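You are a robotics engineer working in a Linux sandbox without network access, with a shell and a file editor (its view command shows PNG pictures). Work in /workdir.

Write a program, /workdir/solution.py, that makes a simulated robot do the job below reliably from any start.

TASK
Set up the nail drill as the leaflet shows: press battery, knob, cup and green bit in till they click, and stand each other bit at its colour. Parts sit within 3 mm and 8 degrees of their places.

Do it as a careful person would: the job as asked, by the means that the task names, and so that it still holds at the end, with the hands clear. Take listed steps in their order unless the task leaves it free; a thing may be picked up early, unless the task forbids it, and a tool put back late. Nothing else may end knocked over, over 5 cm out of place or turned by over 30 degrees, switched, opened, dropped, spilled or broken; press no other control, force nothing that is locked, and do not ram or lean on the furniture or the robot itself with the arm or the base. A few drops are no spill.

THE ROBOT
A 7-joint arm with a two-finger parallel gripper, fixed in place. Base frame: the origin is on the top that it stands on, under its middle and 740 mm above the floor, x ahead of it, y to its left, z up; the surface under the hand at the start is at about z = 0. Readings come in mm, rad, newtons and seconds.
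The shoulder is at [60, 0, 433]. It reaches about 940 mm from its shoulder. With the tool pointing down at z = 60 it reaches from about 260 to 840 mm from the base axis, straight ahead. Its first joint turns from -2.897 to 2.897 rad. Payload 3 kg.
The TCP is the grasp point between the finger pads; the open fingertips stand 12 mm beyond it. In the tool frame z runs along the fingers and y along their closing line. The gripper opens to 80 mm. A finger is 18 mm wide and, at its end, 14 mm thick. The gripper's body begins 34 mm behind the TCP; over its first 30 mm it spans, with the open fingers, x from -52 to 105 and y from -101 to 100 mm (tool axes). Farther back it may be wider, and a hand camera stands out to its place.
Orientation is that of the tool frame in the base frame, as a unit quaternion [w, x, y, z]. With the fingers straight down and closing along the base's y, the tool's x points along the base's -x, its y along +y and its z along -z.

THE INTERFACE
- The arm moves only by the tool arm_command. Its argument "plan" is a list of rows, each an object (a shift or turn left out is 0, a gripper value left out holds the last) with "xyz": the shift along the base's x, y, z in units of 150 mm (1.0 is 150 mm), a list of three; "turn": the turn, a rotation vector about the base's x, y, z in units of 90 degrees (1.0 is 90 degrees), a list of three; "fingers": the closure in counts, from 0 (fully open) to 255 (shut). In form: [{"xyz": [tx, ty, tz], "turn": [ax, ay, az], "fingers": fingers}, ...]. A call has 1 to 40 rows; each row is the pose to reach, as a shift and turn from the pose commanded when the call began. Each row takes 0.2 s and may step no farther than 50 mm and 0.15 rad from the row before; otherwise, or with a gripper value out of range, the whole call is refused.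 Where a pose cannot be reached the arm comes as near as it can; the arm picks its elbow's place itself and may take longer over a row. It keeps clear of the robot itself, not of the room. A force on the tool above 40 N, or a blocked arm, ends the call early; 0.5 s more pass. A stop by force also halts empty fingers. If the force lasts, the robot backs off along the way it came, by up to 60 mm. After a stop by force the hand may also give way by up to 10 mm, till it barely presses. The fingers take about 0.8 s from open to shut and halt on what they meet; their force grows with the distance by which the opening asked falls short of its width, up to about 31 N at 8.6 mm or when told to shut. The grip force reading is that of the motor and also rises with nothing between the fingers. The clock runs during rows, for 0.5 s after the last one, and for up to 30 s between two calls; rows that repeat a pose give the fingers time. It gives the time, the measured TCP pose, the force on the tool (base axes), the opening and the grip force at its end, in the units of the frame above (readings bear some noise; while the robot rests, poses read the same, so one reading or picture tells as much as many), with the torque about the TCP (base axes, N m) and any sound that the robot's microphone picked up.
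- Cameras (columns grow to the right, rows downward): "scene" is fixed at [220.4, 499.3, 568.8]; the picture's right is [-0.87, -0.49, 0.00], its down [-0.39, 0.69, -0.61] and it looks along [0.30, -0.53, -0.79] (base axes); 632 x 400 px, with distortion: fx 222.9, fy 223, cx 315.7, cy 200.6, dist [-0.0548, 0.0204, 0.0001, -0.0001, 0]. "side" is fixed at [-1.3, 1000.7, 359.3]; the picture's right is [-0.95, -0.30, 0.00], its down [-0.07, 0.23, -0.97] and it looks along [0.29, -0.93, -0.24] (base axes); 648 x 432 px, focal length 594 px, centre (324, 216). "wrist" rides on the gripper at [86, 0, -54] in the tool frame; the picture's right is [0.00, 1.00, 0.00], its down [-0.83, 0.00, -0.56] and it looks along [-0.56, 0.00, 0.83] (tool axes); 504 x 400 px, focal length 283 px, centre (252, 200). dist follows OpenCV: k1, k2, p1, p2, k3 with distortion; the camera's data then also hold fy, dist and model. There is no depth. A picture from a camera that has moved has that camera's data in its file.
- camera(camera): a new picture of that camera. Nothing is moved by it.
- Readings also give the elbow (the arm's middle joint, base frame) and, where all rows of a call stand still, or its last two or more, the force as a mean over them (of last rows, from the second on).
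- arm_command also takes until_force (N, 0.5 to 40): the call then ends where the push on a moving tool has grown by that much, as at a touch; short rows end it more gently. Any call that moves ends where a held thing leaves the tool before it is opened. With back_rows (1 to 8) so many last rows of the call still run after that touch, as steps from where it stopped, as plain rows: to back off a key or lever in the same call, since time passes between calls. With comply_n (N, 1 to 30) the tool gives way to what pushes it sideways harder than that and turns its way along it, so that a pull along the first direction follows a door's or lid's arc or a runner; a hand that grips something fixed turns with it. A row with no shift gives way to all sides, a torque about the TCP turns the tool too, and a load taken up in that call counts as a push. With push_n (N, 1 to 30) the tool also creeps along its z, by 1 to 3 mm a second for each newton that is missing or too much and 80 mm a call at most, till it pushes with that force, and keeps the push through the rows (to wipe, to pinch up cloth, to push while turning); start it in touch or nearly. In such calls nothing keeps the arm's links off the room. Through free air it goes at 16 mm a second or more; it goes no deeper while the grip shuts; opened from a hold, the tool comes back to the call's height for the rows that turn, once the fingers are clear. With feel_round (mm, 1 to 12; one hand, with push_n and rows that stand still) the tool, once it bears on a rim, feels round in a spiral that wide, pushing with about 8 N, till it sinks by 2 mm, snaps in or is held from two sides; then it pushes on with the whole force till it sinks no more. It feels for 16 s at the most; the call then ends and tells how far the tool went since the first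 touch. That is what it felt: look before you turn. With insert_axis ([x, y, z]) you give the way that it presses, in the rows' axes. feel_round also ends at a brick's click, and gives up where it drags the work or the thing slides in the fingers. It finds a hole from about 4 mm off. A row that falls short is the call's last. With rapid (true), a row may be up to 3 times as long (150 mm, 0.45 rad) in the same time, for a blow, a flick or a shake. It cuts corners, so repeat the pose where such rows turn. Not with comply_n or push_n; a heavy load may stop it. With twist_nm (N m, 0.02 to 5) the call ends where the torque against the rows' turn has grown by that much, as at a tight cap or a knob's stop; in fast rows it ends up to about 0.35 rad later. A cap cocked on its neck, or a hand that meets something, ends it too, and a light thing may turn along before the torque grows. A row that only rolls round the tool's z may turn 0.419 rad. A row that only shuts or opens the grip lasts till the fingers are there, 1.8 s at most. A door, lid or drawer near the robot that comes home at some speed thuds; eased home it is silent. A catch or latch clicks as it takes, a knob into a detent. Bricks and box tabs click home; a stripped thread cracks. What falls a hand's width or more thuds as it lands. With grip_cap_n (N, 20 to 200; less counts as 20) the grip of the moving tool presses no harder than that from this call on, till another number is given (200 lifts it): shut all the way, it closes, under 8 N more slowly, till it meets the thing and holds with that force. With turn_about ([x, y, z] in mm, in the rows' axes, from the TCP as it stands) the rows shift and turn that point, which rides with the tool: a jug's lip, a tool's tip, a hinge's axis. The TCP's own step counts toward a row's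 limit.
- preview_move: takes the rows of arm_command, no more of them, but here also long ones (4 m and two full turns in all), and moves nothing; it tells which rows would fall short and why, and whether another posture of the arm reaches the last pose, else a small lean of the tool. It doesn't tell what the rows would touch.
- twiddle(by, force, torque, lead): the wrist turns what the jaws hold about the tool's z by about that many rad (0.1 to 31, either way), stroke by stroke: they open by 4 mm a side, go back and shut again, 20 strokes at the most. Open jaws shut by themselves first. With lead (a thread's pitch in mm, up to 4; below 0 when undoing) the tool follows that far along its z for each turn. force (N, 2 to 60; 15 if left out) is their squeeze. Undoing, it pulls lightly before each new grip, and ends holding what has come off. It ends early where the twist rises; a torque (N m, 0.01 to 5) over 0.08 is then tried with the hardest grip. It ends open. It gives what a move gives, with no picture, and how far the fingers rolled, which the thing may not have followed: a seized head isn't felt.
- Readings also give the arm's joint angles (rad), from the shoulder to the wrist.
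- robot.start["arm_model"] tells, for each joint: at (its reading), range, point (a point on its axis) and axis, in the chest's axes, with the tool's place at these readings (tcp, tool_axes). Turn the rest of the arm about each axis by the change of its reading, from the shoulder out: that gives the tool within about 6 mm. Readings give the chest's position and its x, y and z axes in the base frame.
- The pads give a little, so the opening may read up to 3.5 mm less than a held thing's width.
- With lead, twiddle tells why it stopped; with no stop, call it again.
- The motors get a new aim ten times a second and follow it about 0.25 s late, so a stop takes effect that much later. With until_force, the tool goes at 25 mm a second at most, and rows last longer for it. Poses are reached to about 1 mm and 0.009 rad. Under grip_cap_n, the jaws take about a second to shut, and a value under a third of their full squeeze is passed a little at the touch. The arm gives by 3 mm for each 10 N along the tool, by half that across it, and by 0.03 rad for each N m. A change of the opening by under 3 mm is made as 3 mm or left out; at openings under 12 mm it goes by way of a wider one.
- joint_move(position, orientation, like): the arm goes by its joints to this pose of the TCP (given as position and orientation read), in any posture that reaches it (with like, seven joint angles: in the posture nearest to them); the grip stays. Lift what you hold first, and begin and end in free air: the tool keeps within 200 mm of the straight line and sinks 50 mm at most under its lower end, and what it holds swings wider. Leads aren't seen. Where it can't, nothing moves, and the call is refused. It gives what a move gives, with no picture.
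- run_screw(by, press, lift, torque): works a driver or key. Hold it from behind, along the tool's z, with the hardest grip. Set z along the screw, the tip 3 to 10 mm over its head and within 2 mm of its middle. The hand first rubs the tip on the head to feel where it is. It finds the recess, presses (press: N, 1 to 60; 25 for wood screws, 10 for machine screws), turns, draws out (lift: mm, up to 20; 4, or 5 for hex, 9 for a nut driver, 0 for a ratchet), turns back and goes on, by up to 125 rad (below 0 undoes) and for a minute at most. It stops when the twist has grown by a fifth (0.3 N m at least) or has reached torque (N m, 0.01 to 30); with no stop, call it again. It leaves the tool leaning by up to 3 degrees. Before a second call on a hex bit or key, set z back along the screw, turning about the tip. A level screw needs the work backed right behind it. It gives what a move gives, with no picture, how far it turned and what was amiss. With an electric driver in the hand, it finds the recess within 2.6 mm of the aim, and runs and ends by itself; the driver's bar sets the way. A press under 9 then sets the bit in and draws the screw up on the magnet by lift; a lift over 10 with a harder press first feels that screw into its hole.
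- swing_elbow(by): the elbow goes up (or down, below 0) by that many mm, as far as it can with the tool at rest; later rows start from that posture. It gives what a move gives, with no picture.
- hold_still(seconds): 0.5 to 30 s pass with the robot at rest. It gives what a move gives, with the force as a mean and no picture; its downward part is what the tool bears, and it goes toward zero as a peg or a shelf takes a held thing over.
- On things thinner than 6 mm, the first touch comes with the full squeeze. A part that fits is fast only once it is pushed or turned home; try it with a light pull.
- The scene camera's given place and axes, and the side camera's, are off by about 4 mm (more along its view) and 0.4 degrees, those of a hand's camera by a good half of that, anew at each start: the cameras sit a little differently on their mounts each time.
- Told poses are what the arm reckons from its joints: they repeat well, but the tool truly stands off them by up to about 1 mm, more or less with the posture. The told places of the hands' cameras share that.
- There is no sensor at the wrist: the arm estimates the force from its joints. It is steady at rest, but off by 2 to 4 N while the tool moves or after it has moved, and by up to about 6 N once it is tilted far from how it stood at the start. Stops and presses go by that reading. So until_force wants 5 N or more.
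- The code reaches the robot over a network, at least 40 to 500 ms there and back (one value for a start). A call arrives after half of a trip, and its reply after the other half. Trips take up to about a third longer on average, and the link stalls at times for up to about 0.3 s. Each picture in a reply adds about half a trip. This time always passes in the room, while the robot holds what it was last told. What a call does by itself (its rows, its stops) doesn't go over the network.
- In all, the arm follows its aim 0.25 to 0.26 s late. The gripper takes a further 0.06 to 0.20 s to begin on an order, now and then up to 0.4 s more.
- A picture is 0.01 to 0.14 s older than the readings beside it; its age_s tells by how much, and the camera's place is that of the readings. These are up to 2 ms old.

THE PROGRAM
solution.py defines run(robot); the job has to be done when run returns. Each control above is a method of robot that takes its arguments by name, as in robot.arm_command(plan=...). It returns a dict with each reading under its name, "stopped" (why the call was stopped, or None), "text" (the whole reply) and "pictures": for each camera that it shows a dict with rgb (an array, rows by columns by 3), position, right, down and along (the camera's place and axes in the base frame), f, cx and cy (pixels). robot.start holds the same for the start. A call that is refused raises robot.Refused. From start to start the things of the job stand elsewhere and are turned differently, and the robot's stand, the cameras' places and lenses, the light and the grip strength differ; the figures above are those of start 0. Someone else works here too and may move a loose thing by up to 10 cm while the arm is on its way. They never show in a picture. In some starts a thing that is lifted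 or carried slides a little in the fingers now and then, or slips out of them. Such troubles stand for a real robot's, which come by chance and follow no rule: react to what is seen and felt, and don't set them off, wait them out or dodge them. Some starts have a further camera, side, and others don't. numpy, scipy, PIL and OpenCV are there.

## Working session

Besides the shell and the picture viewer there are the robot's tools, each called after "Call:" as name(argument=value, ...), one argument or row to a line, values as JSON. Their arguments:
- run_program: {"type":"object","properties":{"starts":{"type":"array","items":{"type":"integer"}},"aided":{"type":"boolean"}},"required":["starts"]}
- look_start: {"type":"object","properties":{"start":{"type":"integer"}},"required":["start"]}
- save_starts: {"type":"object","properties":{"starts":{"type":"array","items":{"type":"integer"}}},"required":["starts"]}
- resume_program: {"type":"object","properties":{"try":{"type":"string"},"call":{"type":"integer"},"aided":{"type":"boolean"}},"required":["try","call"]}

Start 0 reads:
time_s: 0.0
position: [511.2, -44.1, 327.3]
orientation: [0.0, 0.0, 1.0, 0.0]
force: [0.0, 0.0, 0.0]
torque: [0.0, 0.0, 0.0]
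finger_gap: 80.1
finger_force: 0.1
joint angles: [0.276, -0.136, -0.375, 2.512, -0.073, 0.757, -0.044]
elbow: [100.0, -19.9, 757.1]
chest position: [-0.1, 0.1, 433.1]
chest axes: [[1.0, 0.0004, 0.0], [-0.0004, 1.0, 0.0], [0.0, 0.0, 1.0]]
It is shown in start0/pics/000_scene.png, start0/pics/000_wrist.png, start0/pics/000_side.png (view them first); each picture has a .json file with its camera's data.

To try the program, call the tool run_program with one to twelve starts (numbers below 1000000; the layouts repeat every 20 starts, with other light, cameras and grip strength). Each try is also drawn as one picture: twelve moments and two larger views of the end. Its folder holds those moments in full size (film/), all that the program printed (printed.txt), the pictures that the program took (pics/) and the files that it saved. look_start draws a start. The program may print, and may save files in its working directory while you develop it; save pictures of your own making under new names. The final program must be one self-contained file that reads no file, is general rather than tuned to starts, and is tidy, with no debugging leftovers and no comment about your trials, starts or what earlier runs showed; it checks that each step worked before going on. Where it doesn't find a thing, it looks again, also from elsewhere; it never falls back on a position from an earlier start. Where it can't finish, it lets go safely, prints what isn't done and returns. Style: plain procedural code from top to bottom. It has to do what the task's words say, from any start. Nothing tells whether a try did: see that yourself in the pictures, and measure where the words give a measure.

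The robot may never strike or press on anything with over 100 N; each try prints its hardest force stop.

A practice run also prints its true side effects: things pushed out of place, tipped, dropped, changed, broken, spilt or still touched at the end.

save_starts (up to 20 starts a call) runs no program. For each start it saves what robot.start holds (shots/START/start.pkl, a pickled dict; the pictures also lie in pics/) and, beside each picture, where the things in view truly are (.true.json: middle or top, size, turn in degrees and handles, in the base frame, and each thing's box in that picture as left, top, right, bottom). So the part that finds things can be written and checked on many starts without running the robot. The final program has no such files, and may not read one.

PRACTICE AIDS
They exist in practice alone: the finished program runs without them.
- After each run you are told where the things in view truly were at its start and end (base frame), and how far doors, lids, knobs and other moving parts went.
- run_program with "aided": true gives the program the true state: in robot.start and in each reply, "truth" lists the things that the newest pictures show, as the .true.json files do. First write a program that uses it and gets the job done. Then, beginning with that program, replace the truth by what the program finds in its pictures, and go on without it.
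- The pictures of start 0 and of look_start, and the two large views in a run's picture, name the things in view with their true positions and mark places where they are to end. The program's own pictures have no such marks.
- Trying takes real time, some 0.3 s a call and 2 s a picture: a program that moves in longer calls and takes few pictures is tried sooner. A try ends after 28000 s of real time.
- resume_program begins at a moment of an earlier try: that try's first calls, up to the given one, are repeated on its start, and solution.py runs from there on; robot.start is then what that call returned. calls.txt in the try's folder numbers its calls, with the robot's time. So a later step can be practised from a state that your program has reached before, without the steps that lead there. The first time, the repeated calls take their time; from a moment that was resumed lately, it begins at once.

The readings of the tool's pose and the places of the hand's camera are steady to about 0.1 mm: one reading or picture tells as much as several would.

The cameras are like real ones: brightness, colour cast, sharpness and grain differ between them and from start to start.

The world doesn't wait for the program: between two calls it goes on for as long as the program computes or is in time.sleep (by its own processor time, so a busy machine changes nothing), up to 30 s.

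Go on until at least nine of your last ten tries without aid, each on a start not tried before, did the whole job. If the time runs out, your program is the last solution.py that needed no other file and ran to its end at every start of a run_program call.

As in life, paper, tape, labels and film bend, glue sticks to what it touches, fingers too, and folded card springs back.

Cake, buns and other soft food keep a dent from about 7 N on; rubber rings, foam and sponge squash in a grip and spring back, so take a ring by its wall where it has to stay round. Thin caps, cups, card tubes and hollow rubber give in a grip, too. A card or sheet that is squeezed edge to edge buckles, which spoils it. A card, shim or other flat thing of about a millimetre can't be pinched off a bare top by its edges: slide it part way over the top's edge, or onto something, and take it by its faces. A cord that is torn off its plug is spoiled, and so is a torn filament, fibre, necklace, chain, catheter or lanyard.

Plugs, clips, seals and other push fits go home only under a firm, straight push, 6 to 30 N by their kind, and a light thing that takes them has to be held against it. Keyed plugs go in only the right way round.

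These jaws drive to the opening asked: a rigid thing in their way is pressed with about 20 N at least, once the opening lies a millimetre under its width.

```bash
cd /workdir; ls -laR . | head -50; nproc; free -g; python3 -c "import cv2, scipy, numpy; print(cv2.__version__, scipy.__version__, numpy.__version__)"; python3 --version
```

```text
.:
total 16
drwxr-xr-x  4 agent agent 4096 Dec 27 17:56 .
drwxr-xr-x 22 root  root  4096 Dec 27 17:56 ..
drwxr-xr-x  2 agent agent 4096 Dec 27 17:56 pics
drwxr-xr-x  3 agent agent 4096 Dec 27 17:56 start0

./pics:
total 8
drwxr-xr-x 2 agent agent 4096 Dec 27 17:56 .
drwxr-xr-x 4 agent agent 4096 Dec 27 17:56 ..

./start0:
total 12
drwxr-xr-x 3 agent agent 4096 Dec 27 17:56 .
drwxr-xr-x 4 agent agent 4096 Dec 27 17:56 ..
drwxr-xr-x 2 agent agent 4096 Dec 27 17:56 pics

./start0/pics:
total 992
drwxr-xr-x 2 agent agent   4096 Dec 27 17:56 .
drwxr-xr-x 3 agent agent   4096 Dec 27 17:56 ..
-rw-r--r-- 1 agent agent    274 Jan  1  1970 000_scene.json
-rw-r--r-- 1 agent agent 289825 Jan  1  1970 000_scene.png
-rw-r--r-- 1 agent agent    193 Jan  1  1970 000_side.json
-rw-r--r-- 1 agent agent 431953 Jan  1  1970 000_side.png
-rw-r--r-- 1 agent agent    193 Jan  1  1970 000_wrist.json
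-rw-r--r-- 1 agent agent 269197 Jan  1  1970 000_wrist.png
2
               total        used        free      shared  buff/cache   available
Mem:               3           0           3           0           0           3
Swap:              0           0           0
4.12.0 1.16.1 2.3.5
Python 3.13.15
```

View /workdir/start0/pics/000_scene.png

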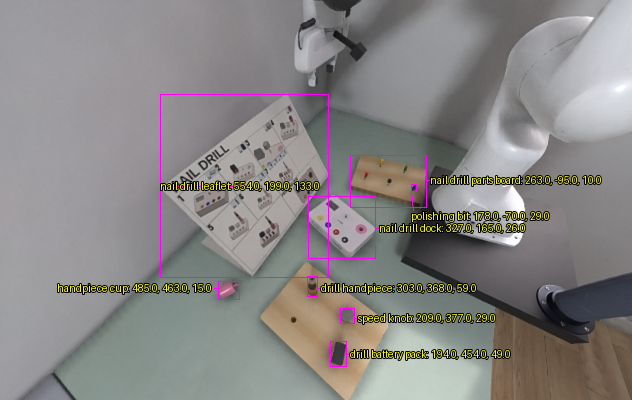

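View /workdir/start0/pics/000_wrist.png

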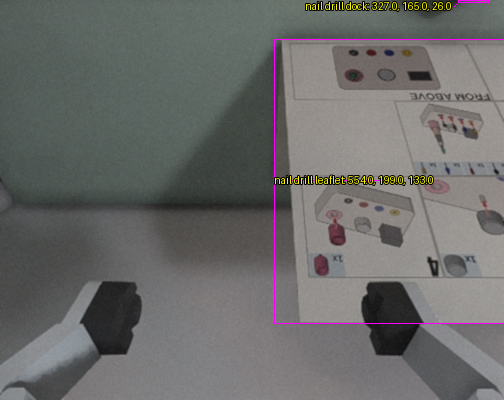

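View /workdir/start0/pics/000_side.png

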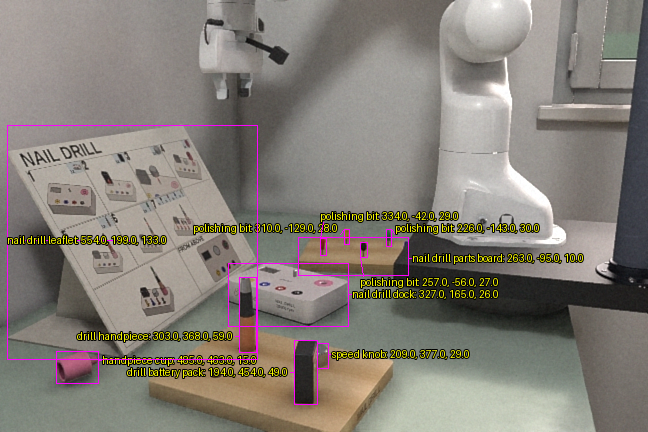

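Call:
save_starts(
  starts=[0,1,2,3,4,5,6,7,8,9,10,11,12,13,14,15,16,17,18,19],
)

```text
shots/0: start.pkl, pics/000_scene.true.json, pics/000_wrist.true.json, pics/000_side.true.json
shots/1: start.pkl, pics/000_scene.true.json, pics/000_wrist.true.json, pics/000_side.true.json
shots/2: start.pkl, pics/000_scene.true.json, pics/000_wrist.true.json, pics/000_side.true.json
shots/3: start.pkl, pics/000_scene.true.json, pics/000_wrist.true.json, pics/000_side.true.json
shots/4: start.pkl, pics/000_scene.true.json, pics/000_wrist.true.json, pics/000_side.true.json
shots/5: start.pkl, pics/000_scene.true.json, pics/000_wrist.true.json, pics/000_side.true.json
shots/6: start.pkl, pics/000_scene.true.json, pics/000_wrist.true.json, pics/000_side.true.json
shots/7: start.pkl, pics/000_scene.true.json, pics/000_wrist.true.json, pics/000_side.true.json
shots/8: start.pkl, pics/000_scene.true.json, pics/000_wrist.true.json, pics/000_side.true.json
shots/9: start.pkl, pics/000_scene.true.json, pics/000_wrist.true.json, pics/000_side.true.json
shots/10: start.pkl, pics/000_scene.true.json, pics/000_wrist.true.json, pics/000_side.true.json
shots/11: start.pkl, pics/000_scene.true.json, pics/000_wrist.true.json, pics/000_side.true.json
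shots/12: start.pkl, pics/000_scene.true.json, pics/000_wrist.true.json, pics/000_side.true.json
shots/13: start.pkl, pics/000_scene.true.json, pics/000_wrist.true.json, pics/000_side.true.json
shots/14: start.pkl, pics/000_scene.true.json, pics/000_wrist.true.json, pics/000_side.true.json
shots/15: start.pkl, pics/000_scene.true.json, pics/000_wrist.true.json, pics/000_side.true.json
shots/16: start.pkl, pics/000_scene.true.json, pics/000_wrist.true.json, pics/000_side.true.json
shots/17: start.pkl, pics/000_scene.true.json, pics/000_wrist.true.json, pics/000_side.true.json
shots/18: start.pkl, pics/000_scene.true.json, pics/000_wrist.true.json, pics/000_side.true.json
shots/19: start.pkl, pics/000_scene.true.json, pics/000_wrist.true.json, pics/000_side.true.json
```

```bash
cd /workdir; cat start0/pics/*.json; ls -R shots | head -40
```

```text
{"position": [220.4, 499.3, 568.8], "right": [-0.8712, -0.4909, 0.0], "down": [-0.388, 0.6886, -0.6126], "along": [0.3007, -0.5337, -0.7904], "f": 222.9, "cx": 315.7, "cy": 200.6, "fy": 223.0, "dist": [-0.0548, 0.0204, 0.0001, -0.0001, 0], "model": "radial", "age_s": 0.061}{"position": [-1.3, 1000.7, 359.3], "right": [-0.953, -0.303, 0.0], "down": [-0.0722, 0.227, -0.9712], "along": [0.2942, -0.9256, -0.2382], "f": 593.5, "cx": 324.0, "cy": 216.0, "age_s": 0.101}{"position": [425.7, -44.2, 381.4], "right": [-0.0013, 1.0, -0.0001], "down": [0.8275, 0.0011, 0.5614], "along": [0.5614, 0.0007, -0.8275], "f": 282.9, "cx": 252.0, "cy": 200.0, "age_s": 0.043}shots:
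0
1
10
11
12
13
14
15
16
17
18
19
2
3
4
5
6
7
8
9

shots/0:
pics
start.pkl

shots/0/pics:
000_scene.json
000_scene.png
000_scene.true.json
000_side.json
000_side.png
000_side.true.json
000_wrist.json
000_wrist.png
000_wrist.true.json

shots/1:
pics
start.pkl
```

```bash
cd /workdir; for f in shots/0/pics/*.true.json; do echo $f; python3 -c "
import json,sys
d=json.load(open('$f'))
for t in (d if isinstance(d,list) else d.items()): print(t)
"; done; python3 -c "
import pickle
d=pickle.load(open('shots/0/start.pkl','rb'))
for k,v in d.items():
    if k=='pictures':
        for c,p in v.items(): print(c,{a:(b if a!='rgb' else b.shape) for a,b in p.items()})
    else: print(k,v)
"
```

```text
shots/0/pics/000_scene.true.json
('time_s', 0.0)
('things', [{'name': 'nail drill dock', 'centre': [327.0, 165.0, 26.0], 'size': [170.0, 110.0, 51.0], 'yaw': 162.0, 'tilt': 0, 'foot_top_z': [0.0, 51.0], 'box': [308, 196, 375, 258]}, {'name': 'drill handpiece', 'centre': [303.0, 368.0, 59.0], 'size': [20.0, 20.0, 110.0], 'yaw': 82.0, 'tilt': 0, 'foot_top_z': [4.0, 114.0], 'box': [307, 276, 317, 296]}, {'name': 'polishing bit', 'centre': [310.0, -129.0, 28.0], 'size': [10.0, 10.0, 46.0], 'yaw': 100.0, 'tilt': 3, 'foot_top_z': [5.0, 51.0]}, {'name': 'polishing bit', 'centre': [178.0, -70.0, 29.0], 'size': [12.0, 12.0, 48.0], 'yaw': 100.0, 'tilt': 0, 'foot_top_z': [5.0, 53.0], 'box': [411, 184, 416, 191]}, {'name': 'polishing bit', 'centre': [334.0, -42.0, 29.0], 'size': [10.0, 10.0, 47.0], 'yaw': 100.0, 'tilt': 3, 'foot_top_z': [5.0, 52.0]}, {'name': 'polishing bit', 'centre': [257.0, -56.0, 27.0], 'size': [13.0, 13.0, 44.0], 'yaw': 100.0, 'tilt': 0, 'foot_top_z': [5.0, 49.0]}, {'name': 'drill battery pack', 'centre': [194.0, 454.0, 49.0], 'size': [35.0, 21.0, 58.0], 'yaw': -78.0, 'tilt':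 0, 'foot_top_z': [20.0, 78.0], 'box': [330, 341, 346, 366]}, {'name': 'speed knob', 'centre': [209.0, 377.0, 29.0], 'size': [30.0, 29.0, 18.0], 'yaw': 82.0, 'tilt': 0, 'foot_top_z': [20.0, 38.0], 'box': [340, 308, 354, 323]}, {'name': 'handpiece cup', 'centre': [485.0, 463.0, 15.0], 'size': [30.0, 30.0, 44.0], 'yaw': 63.0, 'tilt': 90, 'foot_top_z': [0.0, 30.0], 'box': [218, 281, 239, 299]}, {'name': 'polishing bit', 'centre': [226.0, -143.0, 30.0], 'size': [10.0, 10.0, 49.0], 'yaw': 100.0, 'tilt': 0, 'foot_top_z': [5.0, 54.0]}, {'name': 'nail drill leaflet', 'centre': [554.0, 199.0, 133.0], 'size': [420.0, 193.0, 265.0], 'yaw': -90.0, 'tilt': 0, 'foot_top_z': [0.0, 265.0], 'box': [160, 94, 328, 277]}, {'name': 'nail drill parts board', 'centre': [263.0, -95.0, 10.0], 'size': [170.0, 240.0, 20.0], 'yaw': -80.0, 'tilt': 0, 'foot_top_z': [0.0, 20.0], 'box': [350, 155, 426, 207]}])
shots/0/pics/000_side.true.json
('time_s', 0.0)
('things', [{'name': 'nail drill dock', 'centre': [327.0, 165.0, 26.0], 'size': [170.0, 110.0, 51.0], 'yaw': 162.0, 'tilt': 0, 'foot_top_z': [0.0, 51.0], 'box': [228, 263, 348, 326]}, {'name': 'drill handpiece', 'centre': [303.0, 368.0, 59.0], 'size': [20.0, 20.0, 110.0], 'yaw': 82.0, 'tilt': 0, 'foot_top_z': [4.0, 114.0], 'box': [239, 277, 256, 352]}, {'name': 'polishing bit', 'centre': [310.0, -129.0, 28.0], 'size': [10.0, 10.0, 46.0], 'yaw': 100.0, 'tilt': 3, 'foot_top_z': [5.0, 51.0], 'box': [344, 229, 349, 244]}, {'name': 'polishing bit', 'centre': [178.0, -70.0, 29.0], 'size': [12.0, 12.0, 48.0], 'yaw': 100.0, 'tilt': 0, 'foot_top_z': [5.0, 53.0]}, {'name': 'polishing bit', 'centre': [334.0, -42.0, 29.0], 'size': [10.0, 10.0, 47.0], 'yaw': 100.0, 'tilt': 3, 'foot_top_z': [5.0, 52.0], 'box': [320, 238, 326, 255]}, {'name': 'polishing bit', 'centre':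 [257.0, -56.0, 27.0], 'size': [13.0, 13.0, 44.0], 'yaw': 100.0, 'tilt': 0, 'foot_top_z': [5.0, 49.0], 'box': [360, 242, 367, 257]}, {'name': 'drill battery pack', 'centre': [194.0, 454.0, 49.0], 'size': [35.0, 21.0, 58.0], 'yaw': -78.0, 'tilt': 0, 'foot_top_z': [20.0, 78.0], 'box': [294, 340, 317, 404]}, {'name': 'speed knob', 'centre': [209.0, 377.0, 29.0], 'size': [30.0, 29.0, 18.0], 'yaw': 82.0, 'tilt': 0, 'foot_top_z': [20.0, 38.0], 'box': [317, 343, 328, 368]}, {'name': 'handpiece cup', 'centre': [485.0, 463.0, 15.0], 'size': [30.0, 30.0, 44.0], 'yaw': 63.0, 'tilt': 90, 'foot_top_z': [0.0, 30.0], 'box': [56, 351, 98, 383]}, {'name': 'polishing bit', 'centre': [226.0, -143.0, 30.0], 'size': [10.0, 10.0, 49.0], 'yaw': 100.0, 'tilt': 0, 'foot_top_z': [5.0, 54.0], 'box': [386, 229, 391, 246]}, {'name': 'nail drill leaflet', 'centre': [554.0, 199.0, 133.0], 'size': [420.0, 193.0, 265.0], 'yaw': -90.0, 'tilt': 0, 'foot_top_z': [0.0, 265.0], 'box': [7, 125, 257, 359]}, {'name': 'nail drill parts board', 'centre': [263.0, -95.0, 10.0], 'size': [170.0, 240.0, 20.0], 'yaw': -80.0, 'tilt': 0, 'foot_top_z': [0.0, 20.0], 'box': [298, 237, 408, 275]}])
shots/0/pics/000_wrist.true.json
('time_s', 0.0)
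('things', [{'name': 'nail drill dock', 'centre': [327.0, 165.0, 26.0], 'size': [170.0, 110.0, 51.0], 'yaw': 162.0, 'tilt': 0, 'foot_top_z': [0.0, 51.0], 'box': [458, 0, 488, 2]}, {'name': 'drill handpiece', 'centre': [303.0, 368.0, 59.0], 'size': [20.0, 20.0, 110.0], 'yaw': 82.0, 'tilt': 0, 'foot_top_z': [4.0, 114.0]}, {'name': 'polishing bit', 'centre': [310.0, -129.0, 28.0], 'size': [10.0, 10.0, 46.0], 'yaw': 100.0, 'tilt': 3, 'foot_top_z': [5.0, 51.0]}, {'name': 'polishing bit', 'centre': [178.0, -70.0, 29.0], 'size': [12.0, 12.0, 48.0], 'yaw': 100.0, 'tilt': 0, 'foot_top_z': [5.0, 53.0]}, {'name': 'polishing bit', 'centre': [334.0, -42.0, 29.0], 'size': [10.0, 10.0, 47.0], 'yaw': 100.0, 'tilt': 3, 'foot_top_z': [5.0, 52.0]}, {'name': 'polishing bit', 'centre': [257.0, -56.0, 27.0], 'size': [13.0, 13.0, 44.0], 'yaw': 100.0, 'tilt': 0, 'foot_top_z': [5.0, 49.0]}, {'name': 'drill battery pack', 'centre': [194.0, 454.0, 49.0], 'size': [35.0, 21.0, 58.0], 'yaw': -78.0, 'tilt': 0, 'foot_top_z': [20.0, 78.0]}, {'name': 'speed knob', 'centre': [209.0, 377.0, 29.0], 'size': [30.0, 29.0, 18.0], 'yaw': 82.0, 'tilt': 0, 'foot_top_z': [20.0, 38.0]}, {'name': 'handpiece cup', 'centre': [485.0, 463.0, 15.0], 'size': [30.0, 30.0, 44.0], 'yaw': 63.0, 'tilt': 90, 'foot_top_z': [0.0, 30.0]}, {'name': 'polishing bit', 'centre': [226.0, -143.0, 30.0], 'size': [10.0, 10.0, 49.0], 'yaw': 100.0, 'tilt': 0, 'foot_top_z': [5.0, 54.0]}, {'name': 'nail drill leaflet', 'centre': [554.0, 199.0, 133.0], 'size': [420.0, 193.0, 265.0], 'yaw': -90.0, 'tilt': 0, 'foot_top_z': [0.0, 265.0], 'box': [274, 39, 504, 323]}, {'name': 'nail drill parts board', 'centre': [263.0, -95.0, 10.0], 'size': [170.0, 240.0, 20.0], 'yaw': -80.0, 'tilt': 0, 'foot_top_z': [0.0, 20.0]}])
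stopped None
text time_s: 0.0
position: [511.2, -44.1, 327.3]
orientation: [0.0, 0.0, 1.0, 0.0]
force: [0.0, 0.0, 0.0]
torque: [0.0, 0.0, 0.0]
finger_gap: 80.1
finger_force: 0.1
joint angles: [0.276, -0.136, -0.375, 2.512, -0.073, 0.757, -0.044]
elbow: [100.0, -19.9, 757.1]
chest position: [-0.1, 0.1, 433.1]
chest axes: [[1.0, 0.0004, 0.0], [-0.0004, 1.0, 0.0], [0.0, 0.0, 1.0]]
time_s 0.0
position [511.2, -44.1, 327.3]
orientation [0.0, 0.0, 1.0, 0.0]
force [0.0, 0.0, 0.0]
torque [0.0, 0.0, 0.0]
finger_gap 80.1
finger_force 0.1
joint angles [0.276, -0.136, -0.375, 2.512, -0.073, 0.757, -0.044]
elbow [100.0, -19.9, 757.1]
chest position [-0.1, 0.1, 433.1]
chest axes [[1.0, 0.0004, 0.0], [-0.0004, 1.0, 0.0], [0.0, 0.0, 1.0]]
scene {'position': array([220.4, 499.3, 568.8]), 'right': array([-0.8712, -0.4909,  0.    ]), 'down': array([-0.388 ,  0.6886, -0.6126]), 'along': array([ 0.3007, -0.5337, -0.7904]), 'f': 222.9, 'cx': 315.7, 'cy': 200.6, 'fy': 223.0, 'dist': array([-0.0548,  0.0204,  0.0001, -0.0001,  0.    ]), 'model': 'radial', 'age_s': 0.061, 'rgb': (400, 632, 3)}
wrist {'position': array([425.7, -44.2, 381.4]), 'right': array([-1.3e-03,  1.0e+00, -1.0e-04]), 'down': array([0.8275, 0.0011, 0.5614]), 'along': array([ 5.614e-01,  7.000e-04, -8.275e-01]), 'f': 282.9, 'cx': 252.0, 'cy': 200.0, 'age_s': 0.043, 'rgb': (400, 504, 3)}
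side {'position': array([  -1.3, 1000.7,  359.3]), 'right': array([-0.953, -0.303,  0.   ]), 'down': array([-0.0722,  0.227 , -0.9712]), 'along': array([ 0.2942, -0.9256, -0.2382]), 'f': 593.5, 'cx': 324.0, 'cy': 216.0, 'age_s': 0.101, 'rgb': (432, 648, 3)}
arm_model {'at': [0.27594, -0.13631, -0.37612, 2.51153, -0.07243, 0.75817, -0.04451], 'range': [[-2.86234, 2.86234], [-1.72788, 1.72788], [-2.86234, 2.86234], [0.10472, 3.03687], [-2.86234, 2.86234], [-0.57596, 3.12414], [-3.64774, 2.07694]], 'point': [[60.0, 0.0, 0.0], [60.0, 0.0, 0.0], [18.7, -11.7, 313.1], [100.1, -20.1, 323.5], [423.3, -40.4, 101.3], [423.3, -40.4, 101.3], [511.2, -44.3, -5.7]], 'axis': [[0.0, 0.0, 1.0], [-0.2725, 0.9621, 0.0], [-0.1308, -0.037, 0.9907], [0.0967, 0.9941, 0.0499], [0.687, -0.0303, -0.7261], [0.0442, 0.999, 0.0001], [0.0, 0.0001, -1.0]], 'slides': [False, False, False, False, False, False, False], 'tcp': [511.2, -44.3, -105.7], 'tool_axes': [[-1.0, -0.0002, 0.0], [-0.0002, 1.0, 0.0001], [0.0, 0.0001, -1.0]]}
```

Call:
look_start(
  start=1,
)

```text
time_s: 0.0
position: [459.4, -260.6, 341.1]
orientation: [0.0, 0.001, 1.0, 0.0]
force: [0.0, 0.0, 0.0]
torque: [0.0, 0.0, 0.0]
finger_gap: 80.0
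finger_force: 0.0
joint angles: [-0.576, -0.086, -0.002, 2.423, 0.0, 0.805, -0.576]
elbow: [105.9, -30.1, 755.1]
chest position: [0.1, 0.2, 433.2]
chest axes: [[1.0, -0.0002, 0.0], [0.0002, 1.0, 0.0], [0.0, 0.0, 1.0]]
pictures: runs/002_start1/pics/000_scene.png, runs/002_start1/pics/000_wrist.png, runs/002_start1/pics/000_side.png
```

```bash
cd /workdir; mkdir -p dev out; cat > dev/mont.py <<'E'
import cv2, numpy as np, sys
def mont(files, cols, out, scale=1.0):
    ims=[cv2.imread(f) if isinstance(f,str) else f for f in files]
    ims=[cv2.resize(i,None,fx=scale,fy=scale,interpolation=cv2.INTER_CUBIC if scale>1 else cv2.INTER_AREA) for i in ims]
    h=max(i.shape[0] for i in ims); w=max(i.shape[1] for i in ims)
    rows=(len(ims)+cols-1)//cols
    M=np.zeros((rows*h,cols*w,3),np.uint8)
    for k,i in enumerate(ims):
        M[(k//cols)*h:(k//cols)*h+i.shape[0],(k%cols)*w:(k%cols)*w+i.shape[1]]=i
    cv2.imwrite(out,M)
if __name__=='__main__':
    mont(sys.argv[4:],int(sys.argv[2]),sys.argv[1],float(sys.argv[3]))
E
python3 dev/mont.py out/a.png 3 1 $(for i in 0 1 2 3 4 5 6 7 8; do echo shots/$i/pics/000_scene.png; done)
python3 dev/mont.py out/b.png 3 1 $(for i in 9 10 11 12 13 14 15 16 17 18 19; do echo shots/$i/pics/000_scene.png; done)
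python3 - <<'E'
import json
for s in range(20):
    d=json.load(open(f'shots/{s}/pics/000_scene.true.json'))
    c=json.load(open(f'shots/{s}/pics/000_scene.json'))
    print(s, c['position'], c['f'])
    for t in d['things']:
        if 'bit' in t['name']: continue
        print('   ',t['name'][-12:],t['centre'],t['size'],t['yaw'],t['tilt'],t['foot_top_z'])
E
```

```text
0 [220.4, 499.3, 568.8] 222.9
    l drill dock [327.0, 165.0, 26.0] [170.0, 110.0, 51.0] 162.0 0 [0.0, 51.0]
    ll handpiece [303.0, 368.0, 59.0] [20.0, 20.0, 110.0] 82.0 0 [4.0, 114.0]
    battery pack [194.0, 454.0, 49.0] [35.0, 21.0, 58.0] -78.0 0 [20.0, 78.0]
    speed knob [209.0, 377.0, 29.0] [30.0, 29.0, 18.0] 82.0 0 [20.0, 38.0]
    andpiece cup [485.0, 463.0, 15.0] [30.0, 30.0, 44.0] 63.0 90 [0.0, 30.0]
    rill leaflet [554.0, 199.0, 133.0] [420.0, 193.0, 265.0] -90.0 0 [0.0, 265.0]
     parts board [263.0, -95.0, 10.0] [170.0, 240.0, 20.0] -80.0 0 [0.0, 20.0]
1 [220.0, 499.0, 569.0] 321.4
    l drill dock [371.0, -43.0, 26.0] [170.0, 110.0, 51.0] 145.0 0 [0.0, 51.0]
    ll handpiece [558.0, 81.0, 59.0] [20.0, 20.0, 110.0] 42.0 0 [4.0, 114.0]
    battery pack [531.0, 218.0, 49.0] [35.0, 21.0, 58.0] -118.0 0 [20.0, 78.0]
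    speed knob [492.0, 149.0, 29.0] [30.0, 29.0, 18.0] 42.0 0 [20.0, 38.0]
    andpiece cup [611.0, 135.0, 30.0] [30.0, 30.0, 44.0] 42.0 0 [8.0, 52.0]
    rill leaflet [630.0, -172.0, 133.0] [420.0, 193.0, 265.0] -132.0 0 [0.0, 265.0]
     parts board [214.0, -191.0, 10.0] [170.0, 240.0, 20.0] -133.0 0 [0.0, 20.0]
2 [399.7, 649.3, 568.8] 288.8
    l drill dock [312.0, 194.0, 26.0] [170.0, 110.0, 51.0] 147.0 0 [0.0, 51.0]
    ll handpiece [321.0, 390.0, 59.0] [20.0, 20.0, 110.0] 87.0 0 [4.0, 114.0]
    battery pack [206.0, 467.0, 49.0] [35.0, 21.0, 58.0] -73.0 0 [20.0, 78.0]
    speed knob [226.0, 390.0, 29.0] [30.0, 29.0, 18.0] 87.0 0 [20.0, 38.0]
    andpiece cup [321.0, 465.0, 30.0] [30.0, 30.0, 44.0] 87.0 0 [8.0, 52.0]
     parts board [263.0, 428.0, 10.0] [170.0, 240.0, 20.0] -93.0 0 [0.0, 20.0]
3 [220.0, 499.9, 568.5] 222.9
    l drill dock [335.0, 217.0, 26.0] [170.0, 110.0, 51.0] 8.0 0 [0.0, 51.0]
    ll handpiece [331.0, 461.0, 59.0] [20.0, 20.0, 110.0] 84.0 0 [4.0, 114.0]
    battery pack [220.0, 543.0, 49.0] [35.0, 21.0, 58.0] -76.0 0 [20.0, 78.0]
    speed knob [236.0, 466.0, 29.0] [30.0, 29.0, 18.0] 84.0 0 [20.0, 38.0]
    andpiece cup [415.0, 542.0, 21.0] [30.0, 30.0, 44.0] 3.0 108 [-1.0, 42.0]
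     parts board [275.0, 502.0, 10.0] [170.0, 240.0, 20.0] -96.0 0 [0.0, 20.0]
4 [220.4, 499.5, 728.7] 324.5
    l drill dock [336.0, 193.0, 26.0] [170.0, 110.0, 51.0] -15.0 0 [0.0, 51.0]
    ll handpiece [310.0, 383.0, 59.0] [20.0, 20.0, 110.0] 90.0 0 [4.0, 114.0]
    battery pack [190.0, 453.0, 49.0] [35.0, 21.0, 58.0] -70.0 0 [20.0, 78.0]
    speed knob [215.0, 378.0, 29.0] [30.0, 29.0, 18.0] 90.0 0 [20.0, 38.0]
    andpiece cup [430.0, 431.0, 15.0] [30.0, 30.0, 44.0] 83.0 90 [0.0, 30.0]
    rill leaflet [560.0, 172.0, 133.0] [420.0, 193.0, 265.0] -90.0 0 [0.0, 265.0]
     parts board [253.0, -85.0, 10.0] [170.0, 240.0, 20.0] -89.0 0 [0.0, 20.0]
5 [50.7, 499.5, 568.9] 338.8
    l drill dock [315.0, 203.0, 26.0] [170.0, 110.0, 51.0] -43.0 0 [0.0, 51.0]
    ll handpiece [340.0, 383.0, 59.0] [20.0, 20.0, 110.0] 90.0 0 [4.0, 114.0]
    battery pack [220.0, 453.0, 49.0] [35.0, 21.0, 58.0] -70.0 0 [20.0, 78.0]
    speed knob [245.0, 378.0, 29.0] [30.0, 29.0, 18.0] 90.0 0 [20.0, 38.0]
    andpiece cup [427.0, 398.0, 15.0] [30.0, 30.0, 44.0] 76.0 91 [-4.0, 33.0]
     parts board [280.0, 418.0, 10.0] [170.0, 240.0, 20.0] -90.0 0 [0.0, 20.0]
6 [50.7, 649.3, 569.0] 313.1
    l drill dock [312.0, 123.0, 26.0] [170.0, 110.0, 51.0] 156.0 0 [0.0, 51.0]
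    ll handpiece [312.0, 319.0, 59.0] [20.0, 20.0, 110.0] 92.0 0 [4.0, 114.0]
    battery pack [189.0, 384.0, 49.0] [35.0, 21.0, 58.0] -68.0 0 [20.0, 78.0]
    speed knob [217.0, 310.0, 29.0] [30.0, 29.0, 18.0] 92.0 0 [20.0, 38.0]
    andpiece cup [411.0, 422.0, 15.0] [30.0, 30.0, 44.0] -75.0 90 [-6.0, 35.0]
     parts board [251.0, 352.0, 10.0] [170.0, 240.0, 20.0] -88.0 0 [0.0, 20.0]
7 [49.9, 649.2, 728.8] 270.5
    l drill dock [291.0, 168.0, 26.0] [170.0, 110.0, 51.0] -69.0 0 [0.0, 51.0]
    ll handpiece [316.0, 388.0, 59.0] [20.0, 20.0, 110.0] 101.0 0 [4.0, 114.0]
    battery pack [185.0, 435.0, 49.0] [35.0, 21.0, 58.0] -59.0 0 [20.0, 78.0]
    speed knob [224.0, 366.0, 29.0] [30.0, 29.0, 18.0] 101.0 0 [20.0, 38.0]
    andpiece cup [415.0, 456.0, 15.0] [30.0, 30.0, 44.0] 96.0 90 [-3.0, 32.0]
    rill leaflet [565.0, 142.0, 133.0] [420.0, 193.0, 265.0] -89.0 0 [0.0, 265.0]
     parts board [251.0, 412.0, 10.0] [170.0, 240.0, 20.0] -79.0 0 [0.0, 20.0]
8 [400.3, 649.1, 569.0] 251.3
    l drill dock [318.0, 162.0, 26.0] [170.0, 110.0, 51.0] 87.0 0 [0.0, 51.0]
    ll handpiece [317.0, 367.0, 59.0] [20.0, 20.0, 110.0] 97.0 0 [4.0, 114.0]
    battery pack [190.0, 422.0, 49.0] [35.0, 21.0, 58.0] -63.0 0 [20.0, 78.0]
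    speed knob [224.0, 351.0, 29.0] [30.0, 29.0, 18.0] 97.0 0 [20.0, 38.0]
    andpiece cup [304.0, 441.0, 30.0] [30.0, 30.0, 44.0] 97.0 0 [8.0, 52.0]
    rill leaflet [569.0, 76.0, 133.0] [420.0, 193.0, 265.0] -91.0 0 [0.0, 265.0]
     parts board [266.0, -97.0, 10.0] [170.0, 240.0, 20.0] -85.0 0 [0.0, 20.0]
9 [220.2, -499.1, 569.0] 335.5
    l drill dock [384.0, -48.0, 26.0] [170.0, 110.0, 51.0] -52.0 0 [0.0, 51.0]
    ll handpiece [564.0, 120.0, 59.0] [20.0, 20.0, 110.0] 54.0 0 [4.0, 114.0]
    battery pack [508.0, 247.0, 49.0] [35.0, 21.0, 58.0] -106.0 0 [20.0, 78.0]
    speed knob [484.0, 172.0, 29.0] [30.0, 29.0, 18.0] 54.0 0 [20.0, 38.0]
    andpiece cup [676.0, 110.0, 17.0] [30.0, 30.0, 44.0] -110.0 70 [-10.0, 44.0]
     parts board [536.0, 183.0, 10.0] [170.0, 240.0, 20.0] -126.0 0 [0.0, 20.0]
    rill leaflet [646.0, -122.0, 133.0] [420.0, 193.0, 265.0] -128.0 0 [0.0, 265.0]
10 [399.5, 499.3, 728.8] 253.7
    l drill dock [367.0, -91.0, 26.0] [170.0, 110.0, 51.0] 177.0 0 [0.0, 51.0]
    ll handpiece [520.0, 26.0, 59.0] [20.0, 20.0, 110.0] 39.0 0 [4.0, 114.0]
    battery pack [500.0, 163.0, 49.0] [35.0, 21.0, 58.0] -121.0 0 [20.0, 78.0]
    speed knob [457.0, 97.0, 29.0] [30.0, 29.0, 18.0] 39.0 0 [20.0, 38.0]
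    andpiece cup [575.0, 77.0, 30.0] [30.0, 30.0, 44.0] 39.0 0 [8.0, 52.0]
    rill leaflet [573.0, -211.0, 133.0] [420.0, 193.0, 265.0] -133.0 0 [0.0, 265.0]
     parts board [119.0, -235.0, 10.0] [170.0, 240.0, 20.0] -139.0 0 [0.0, 20.0]
11 [400.5, 648.9, 569.3] 272.2
    l drill dock [414.0, -19.0, 26.0] [170.0, 110.0, 51.0] -141.0 0 [0.0, 51.0]
    ll handpiece [577.0, 81.0, 59.0] [20.0, 20.0, 110.0] 50.0 0 [4.0, 114.0]
    battery pack [530.0, 211.0, 49.0] [35.0, 21.0, 58.0] -110.0 0 [20.0, 78.0]
    speed knob [501.0, 138.0, 29.0] [30.0, 29.0, 18.0] 50.0 0 [20.0, 38.0]
    andpiece cup [621.0, 141.0, 30.0] [30.0, 30.0, 44.0] 50.0 0 [8.0, 52.0]
    rill leaflet [572.0, -198.0, 133.0] [420.0, 193.0, 265.0] -135.0 0 [0.0, 265.0]
     parts board [196.0, -167.0, 10.0] [170.0, 240.0, 20.0] -139.0 0 [0.0, 20.0]
12 [400.2, 499.1, 569.0] 327.8
    l drill dock [430.0, -20.0, 26.0] [170.0, 110.0, 51.0] 109.0 0 [0.0, 51.0]
    ll handpiece [590.0, 104.0, 59.0] [20.0, 20.0, 110.0] 44.0 0 [4.0, 114.0]
    battery pack [558.0, 239.0, 49.0] [35.0, 21.0, 58.0] -116.0 0 [20.0, 78.0]
    speed knob [521.0, 169.0, 29.0] [30.0, 29.0, 18.0] 44.0 0 [20.0, 38.0]
    andpiece cup [660.0, 65.0, 20.0] [30.0, 30.0, 44.0] -21.0 106 [0.0, 40.0]
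     parts board [574.0, 172.0, 10.0] [170.0, 240.0, 20.0] -136.0 0 [0.0, 20.0]
13 [220.3, 499.3, 568.8] 281.6
    l drill dock [302.0, 126.0, 26.0] [170.0, 110.0, 51.0] -113.0 0 [0.0, 51.0]
    ll handpiece [308.0, 312.0, 59.0] [20.0, 20.0, 110.0] 84.0 0 [4.0, 114.0]
    battery pack [196.0, 394.0, 49.0] [35.0, 21.0, 58.0] -76.0 0 [20.0, 78.0]
    speed knob [213.0, 317.0, 29.0] [30.0, 29.0, 18.0] 84.0 0 [20.0, 38.0]
    andpiece cup [423.0, 375.0, 15.0] [30.0, 30.0, 44.0] -83.0 90 [0.0, 30.0]
    rill leaflet [531.0, 13.0, 133.0] [420.0, 193.0, 265.0] -92.0 0 [0.0, 265.0]
     parts board [252.0, 353.0, 10.0] [170.0, 240.0, 20.0] -96.0 0 [0.0, 20.0]
14 [400.1, 499.1, 729.0] 279.1
    l drill dock [399.0, 2.0, 26.0] [170.0, 110.0, 51.0] 156.0 0 [0.0, 51.0]
    ll handpiece [544.0, 89.0, 59.0] [20.0, 20.0, 110.0] 33.0 0 [4.0, 114.0]
    battery pack [536.0, 228.0, 49.0] [35.0, 21.0, 58.0] -127.0 0 [20.0, 78.0]
    speed knob [487.0, 166.0, 29.0] [30.0, 29.0, 18.0] 33.0 0 [20.0, 38.0]
    andpiece cup [604.0, 134.0, 30.0] [30.0, 30.0, 44.0] 33.0 0 [8.0, 52.0]
     parts board [178.0, -178.0, 10.0] [170.0, 240.0, 20.0] -127.0 0 [0.0, 20.0]
    rill leaflet [586.0, -168.0, 133.0] [420.0, 193.0, 265.0] -133.0 0 [0.0, 265.0]
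15 [50.6, 649.6, 728.8] 337.8
    l drill dock [316.0, 149.0, 26.0] [170.0, 110.0, 51.0] 9.0 0 [0.0, 51.0]
    ll handpiece [315.0, 324.0, 59.0] [20.0, 20.0, 110.0] 100.0 0 [4.0, 114.0]
    battery pack [184.0, 372.0, 49.0] [35.0, 21.0, 58.0] -60.0 0 [20.0, 78.0]
    speed knob [222.0, 302.0, 29.0] [30.0, 29.0, 18.0] 100.0 0 [20.0, 38.0]
    andpiece cup [423.0, 388.0, 15.0] [30.0, 30.0, 44.0] -114.0 90 [0.0, 30.0]
    rill leaflet [562.0, 51.0, 133.0] [420.0, 193.0, 265.0] -91.0 0 [0.0, 265.0]
     parts board [249.0, 348.0, 10.0] [170.0, 240.0, 20.0] -80.0 0 [0.0, 20.0]
16 [400.2, 499.2, 568.8] 275.0
    l drill dock [265.0, 104.0, 26.0] [170.0, 110.0, 51.0] 163.0 0 [0.0, 51.0]
    ll handpiece [282.0, 276.0, 59.0] [20.0, 20.0, 110.0] 83.0 0 [4.0, 114.0]
    battery pack [172.0, 360.0, 49.0] [35.0, 21.0, 58.0] -77.0 0 [20.0, 78.0]
    speed knob [187.0, 283.0, 29.0] [30.0, 29.0, 18.0] 83.0 0 [20.0, 38.0]
    andpiece cup [287.0, 351.0, 30.0] [30.0, 30.0, 44.0] 83.0 0 [8.0, 52.0]
    rill leaflet [512.0, 87.0, 133.0] [420.0, 193.0, 265.0] -86.0 0 [0.0, 265.0]
     parts board [208.0, -185.0, 10.0] [170.0, 240.0, 20.0] -92.0 0 [0.0, 20.0]
17 [220.6, 649.8, 728.7] 257.8
    l drill dock [353.0, 196.0, 26.0] [170.0, 110.0, 51.0] -76.0 0 [0.0, 51.0]
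    ll handpiece [318.0, 383.0, 59.0] [20.0, 20.0, 110.0] 97.0 0 [4.0, 114.0]
    battery pack [190.0, 438.0, 49.0] [35.0, 21.0, 58.0] -63.0 0 [20.0, 78.0]
    speed knob [224.0, 367.0, 29.0] [30.0, 29.0, 18.0] 97.0 0 [20.0, 38.0]
    andpiece cup [304.0, 457.0, 30.0] [30.0, 30.0, 44.0] 97.0 0 [8.0, 52.0]
    rill leaflet [559.0, 118.0, 133.0] [420.0, 193.0, 265.0] -86.0 0 [0.0, 265.0]
18 [220.3, 499.5, 728.6] 270.0
    l drill dock [291.0, 259.0, 26.0] [170.0, 110.0, 51.0] -96.0 0 [0.0, 51.0]
    ll handpiece [318.0, 444.0, 59.0] [20.0, 20.0, 110.0] 72.0 0 [4.0, 114.0]
    battery pack [225.0, 547.0, 49.0] [35.0, 21.0, 58.0] -88.0 0 [20.0, 78.0]
    speed knob [226.0, 468.0, 29.0] [30.0, 29.0, 18.0] 72.0 0 [20.0, 38.0]
    andpiece cup [336.0, 517.0, 30.0] [30.0, 30.0, 44.0] 72.0 0 [8.0, 52.0]
    rill leaflet [530.0, 210.0, 133.0] [420.0, 193.0, 265.0] -90.0 0 [0.0, 265.0]
     parts board [272.0, 495.0, 10.0] [170.0, 240.0, 20.0] -108.0 0 [0.0, 20.0]
19 [219.7, -499.2, 728.8] 293.1
    l drill dock [260.0, -196.0, 26.0] [170.0, 110.0, 51.0] -35.0 0 [0.0, 51.0]
    ll handpiece [438.0, -35.0, 59.0] [20.0, 20.0, 110.0] 62.0 0 [4.0, 114.0]
    battery pack [365.0, 83.0, 49.0] [35.0, 21.0, 58.0] -98.0 0 [20.0, 78.0]
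    speed knob [352.0, 5.0, 29.0] [30.0, 29.0, 18.0] 62.0 0 [20.0, 38.0]
    andpiece cup [469.0, 33.0, 30.0] [30.0, 30.0, 44.0] 62.0 0 [8.0, 52.0]
     parts board [401.0, 24.0, 10.0] [170.0, 240.0, 20.0] -118.0 0 [0.0, 20.0]
    rill leaflet [435.0, -380.0, 133.0] [420.0, 193.0, 265.0] -136.0 0 [0.0, 265.0]
```

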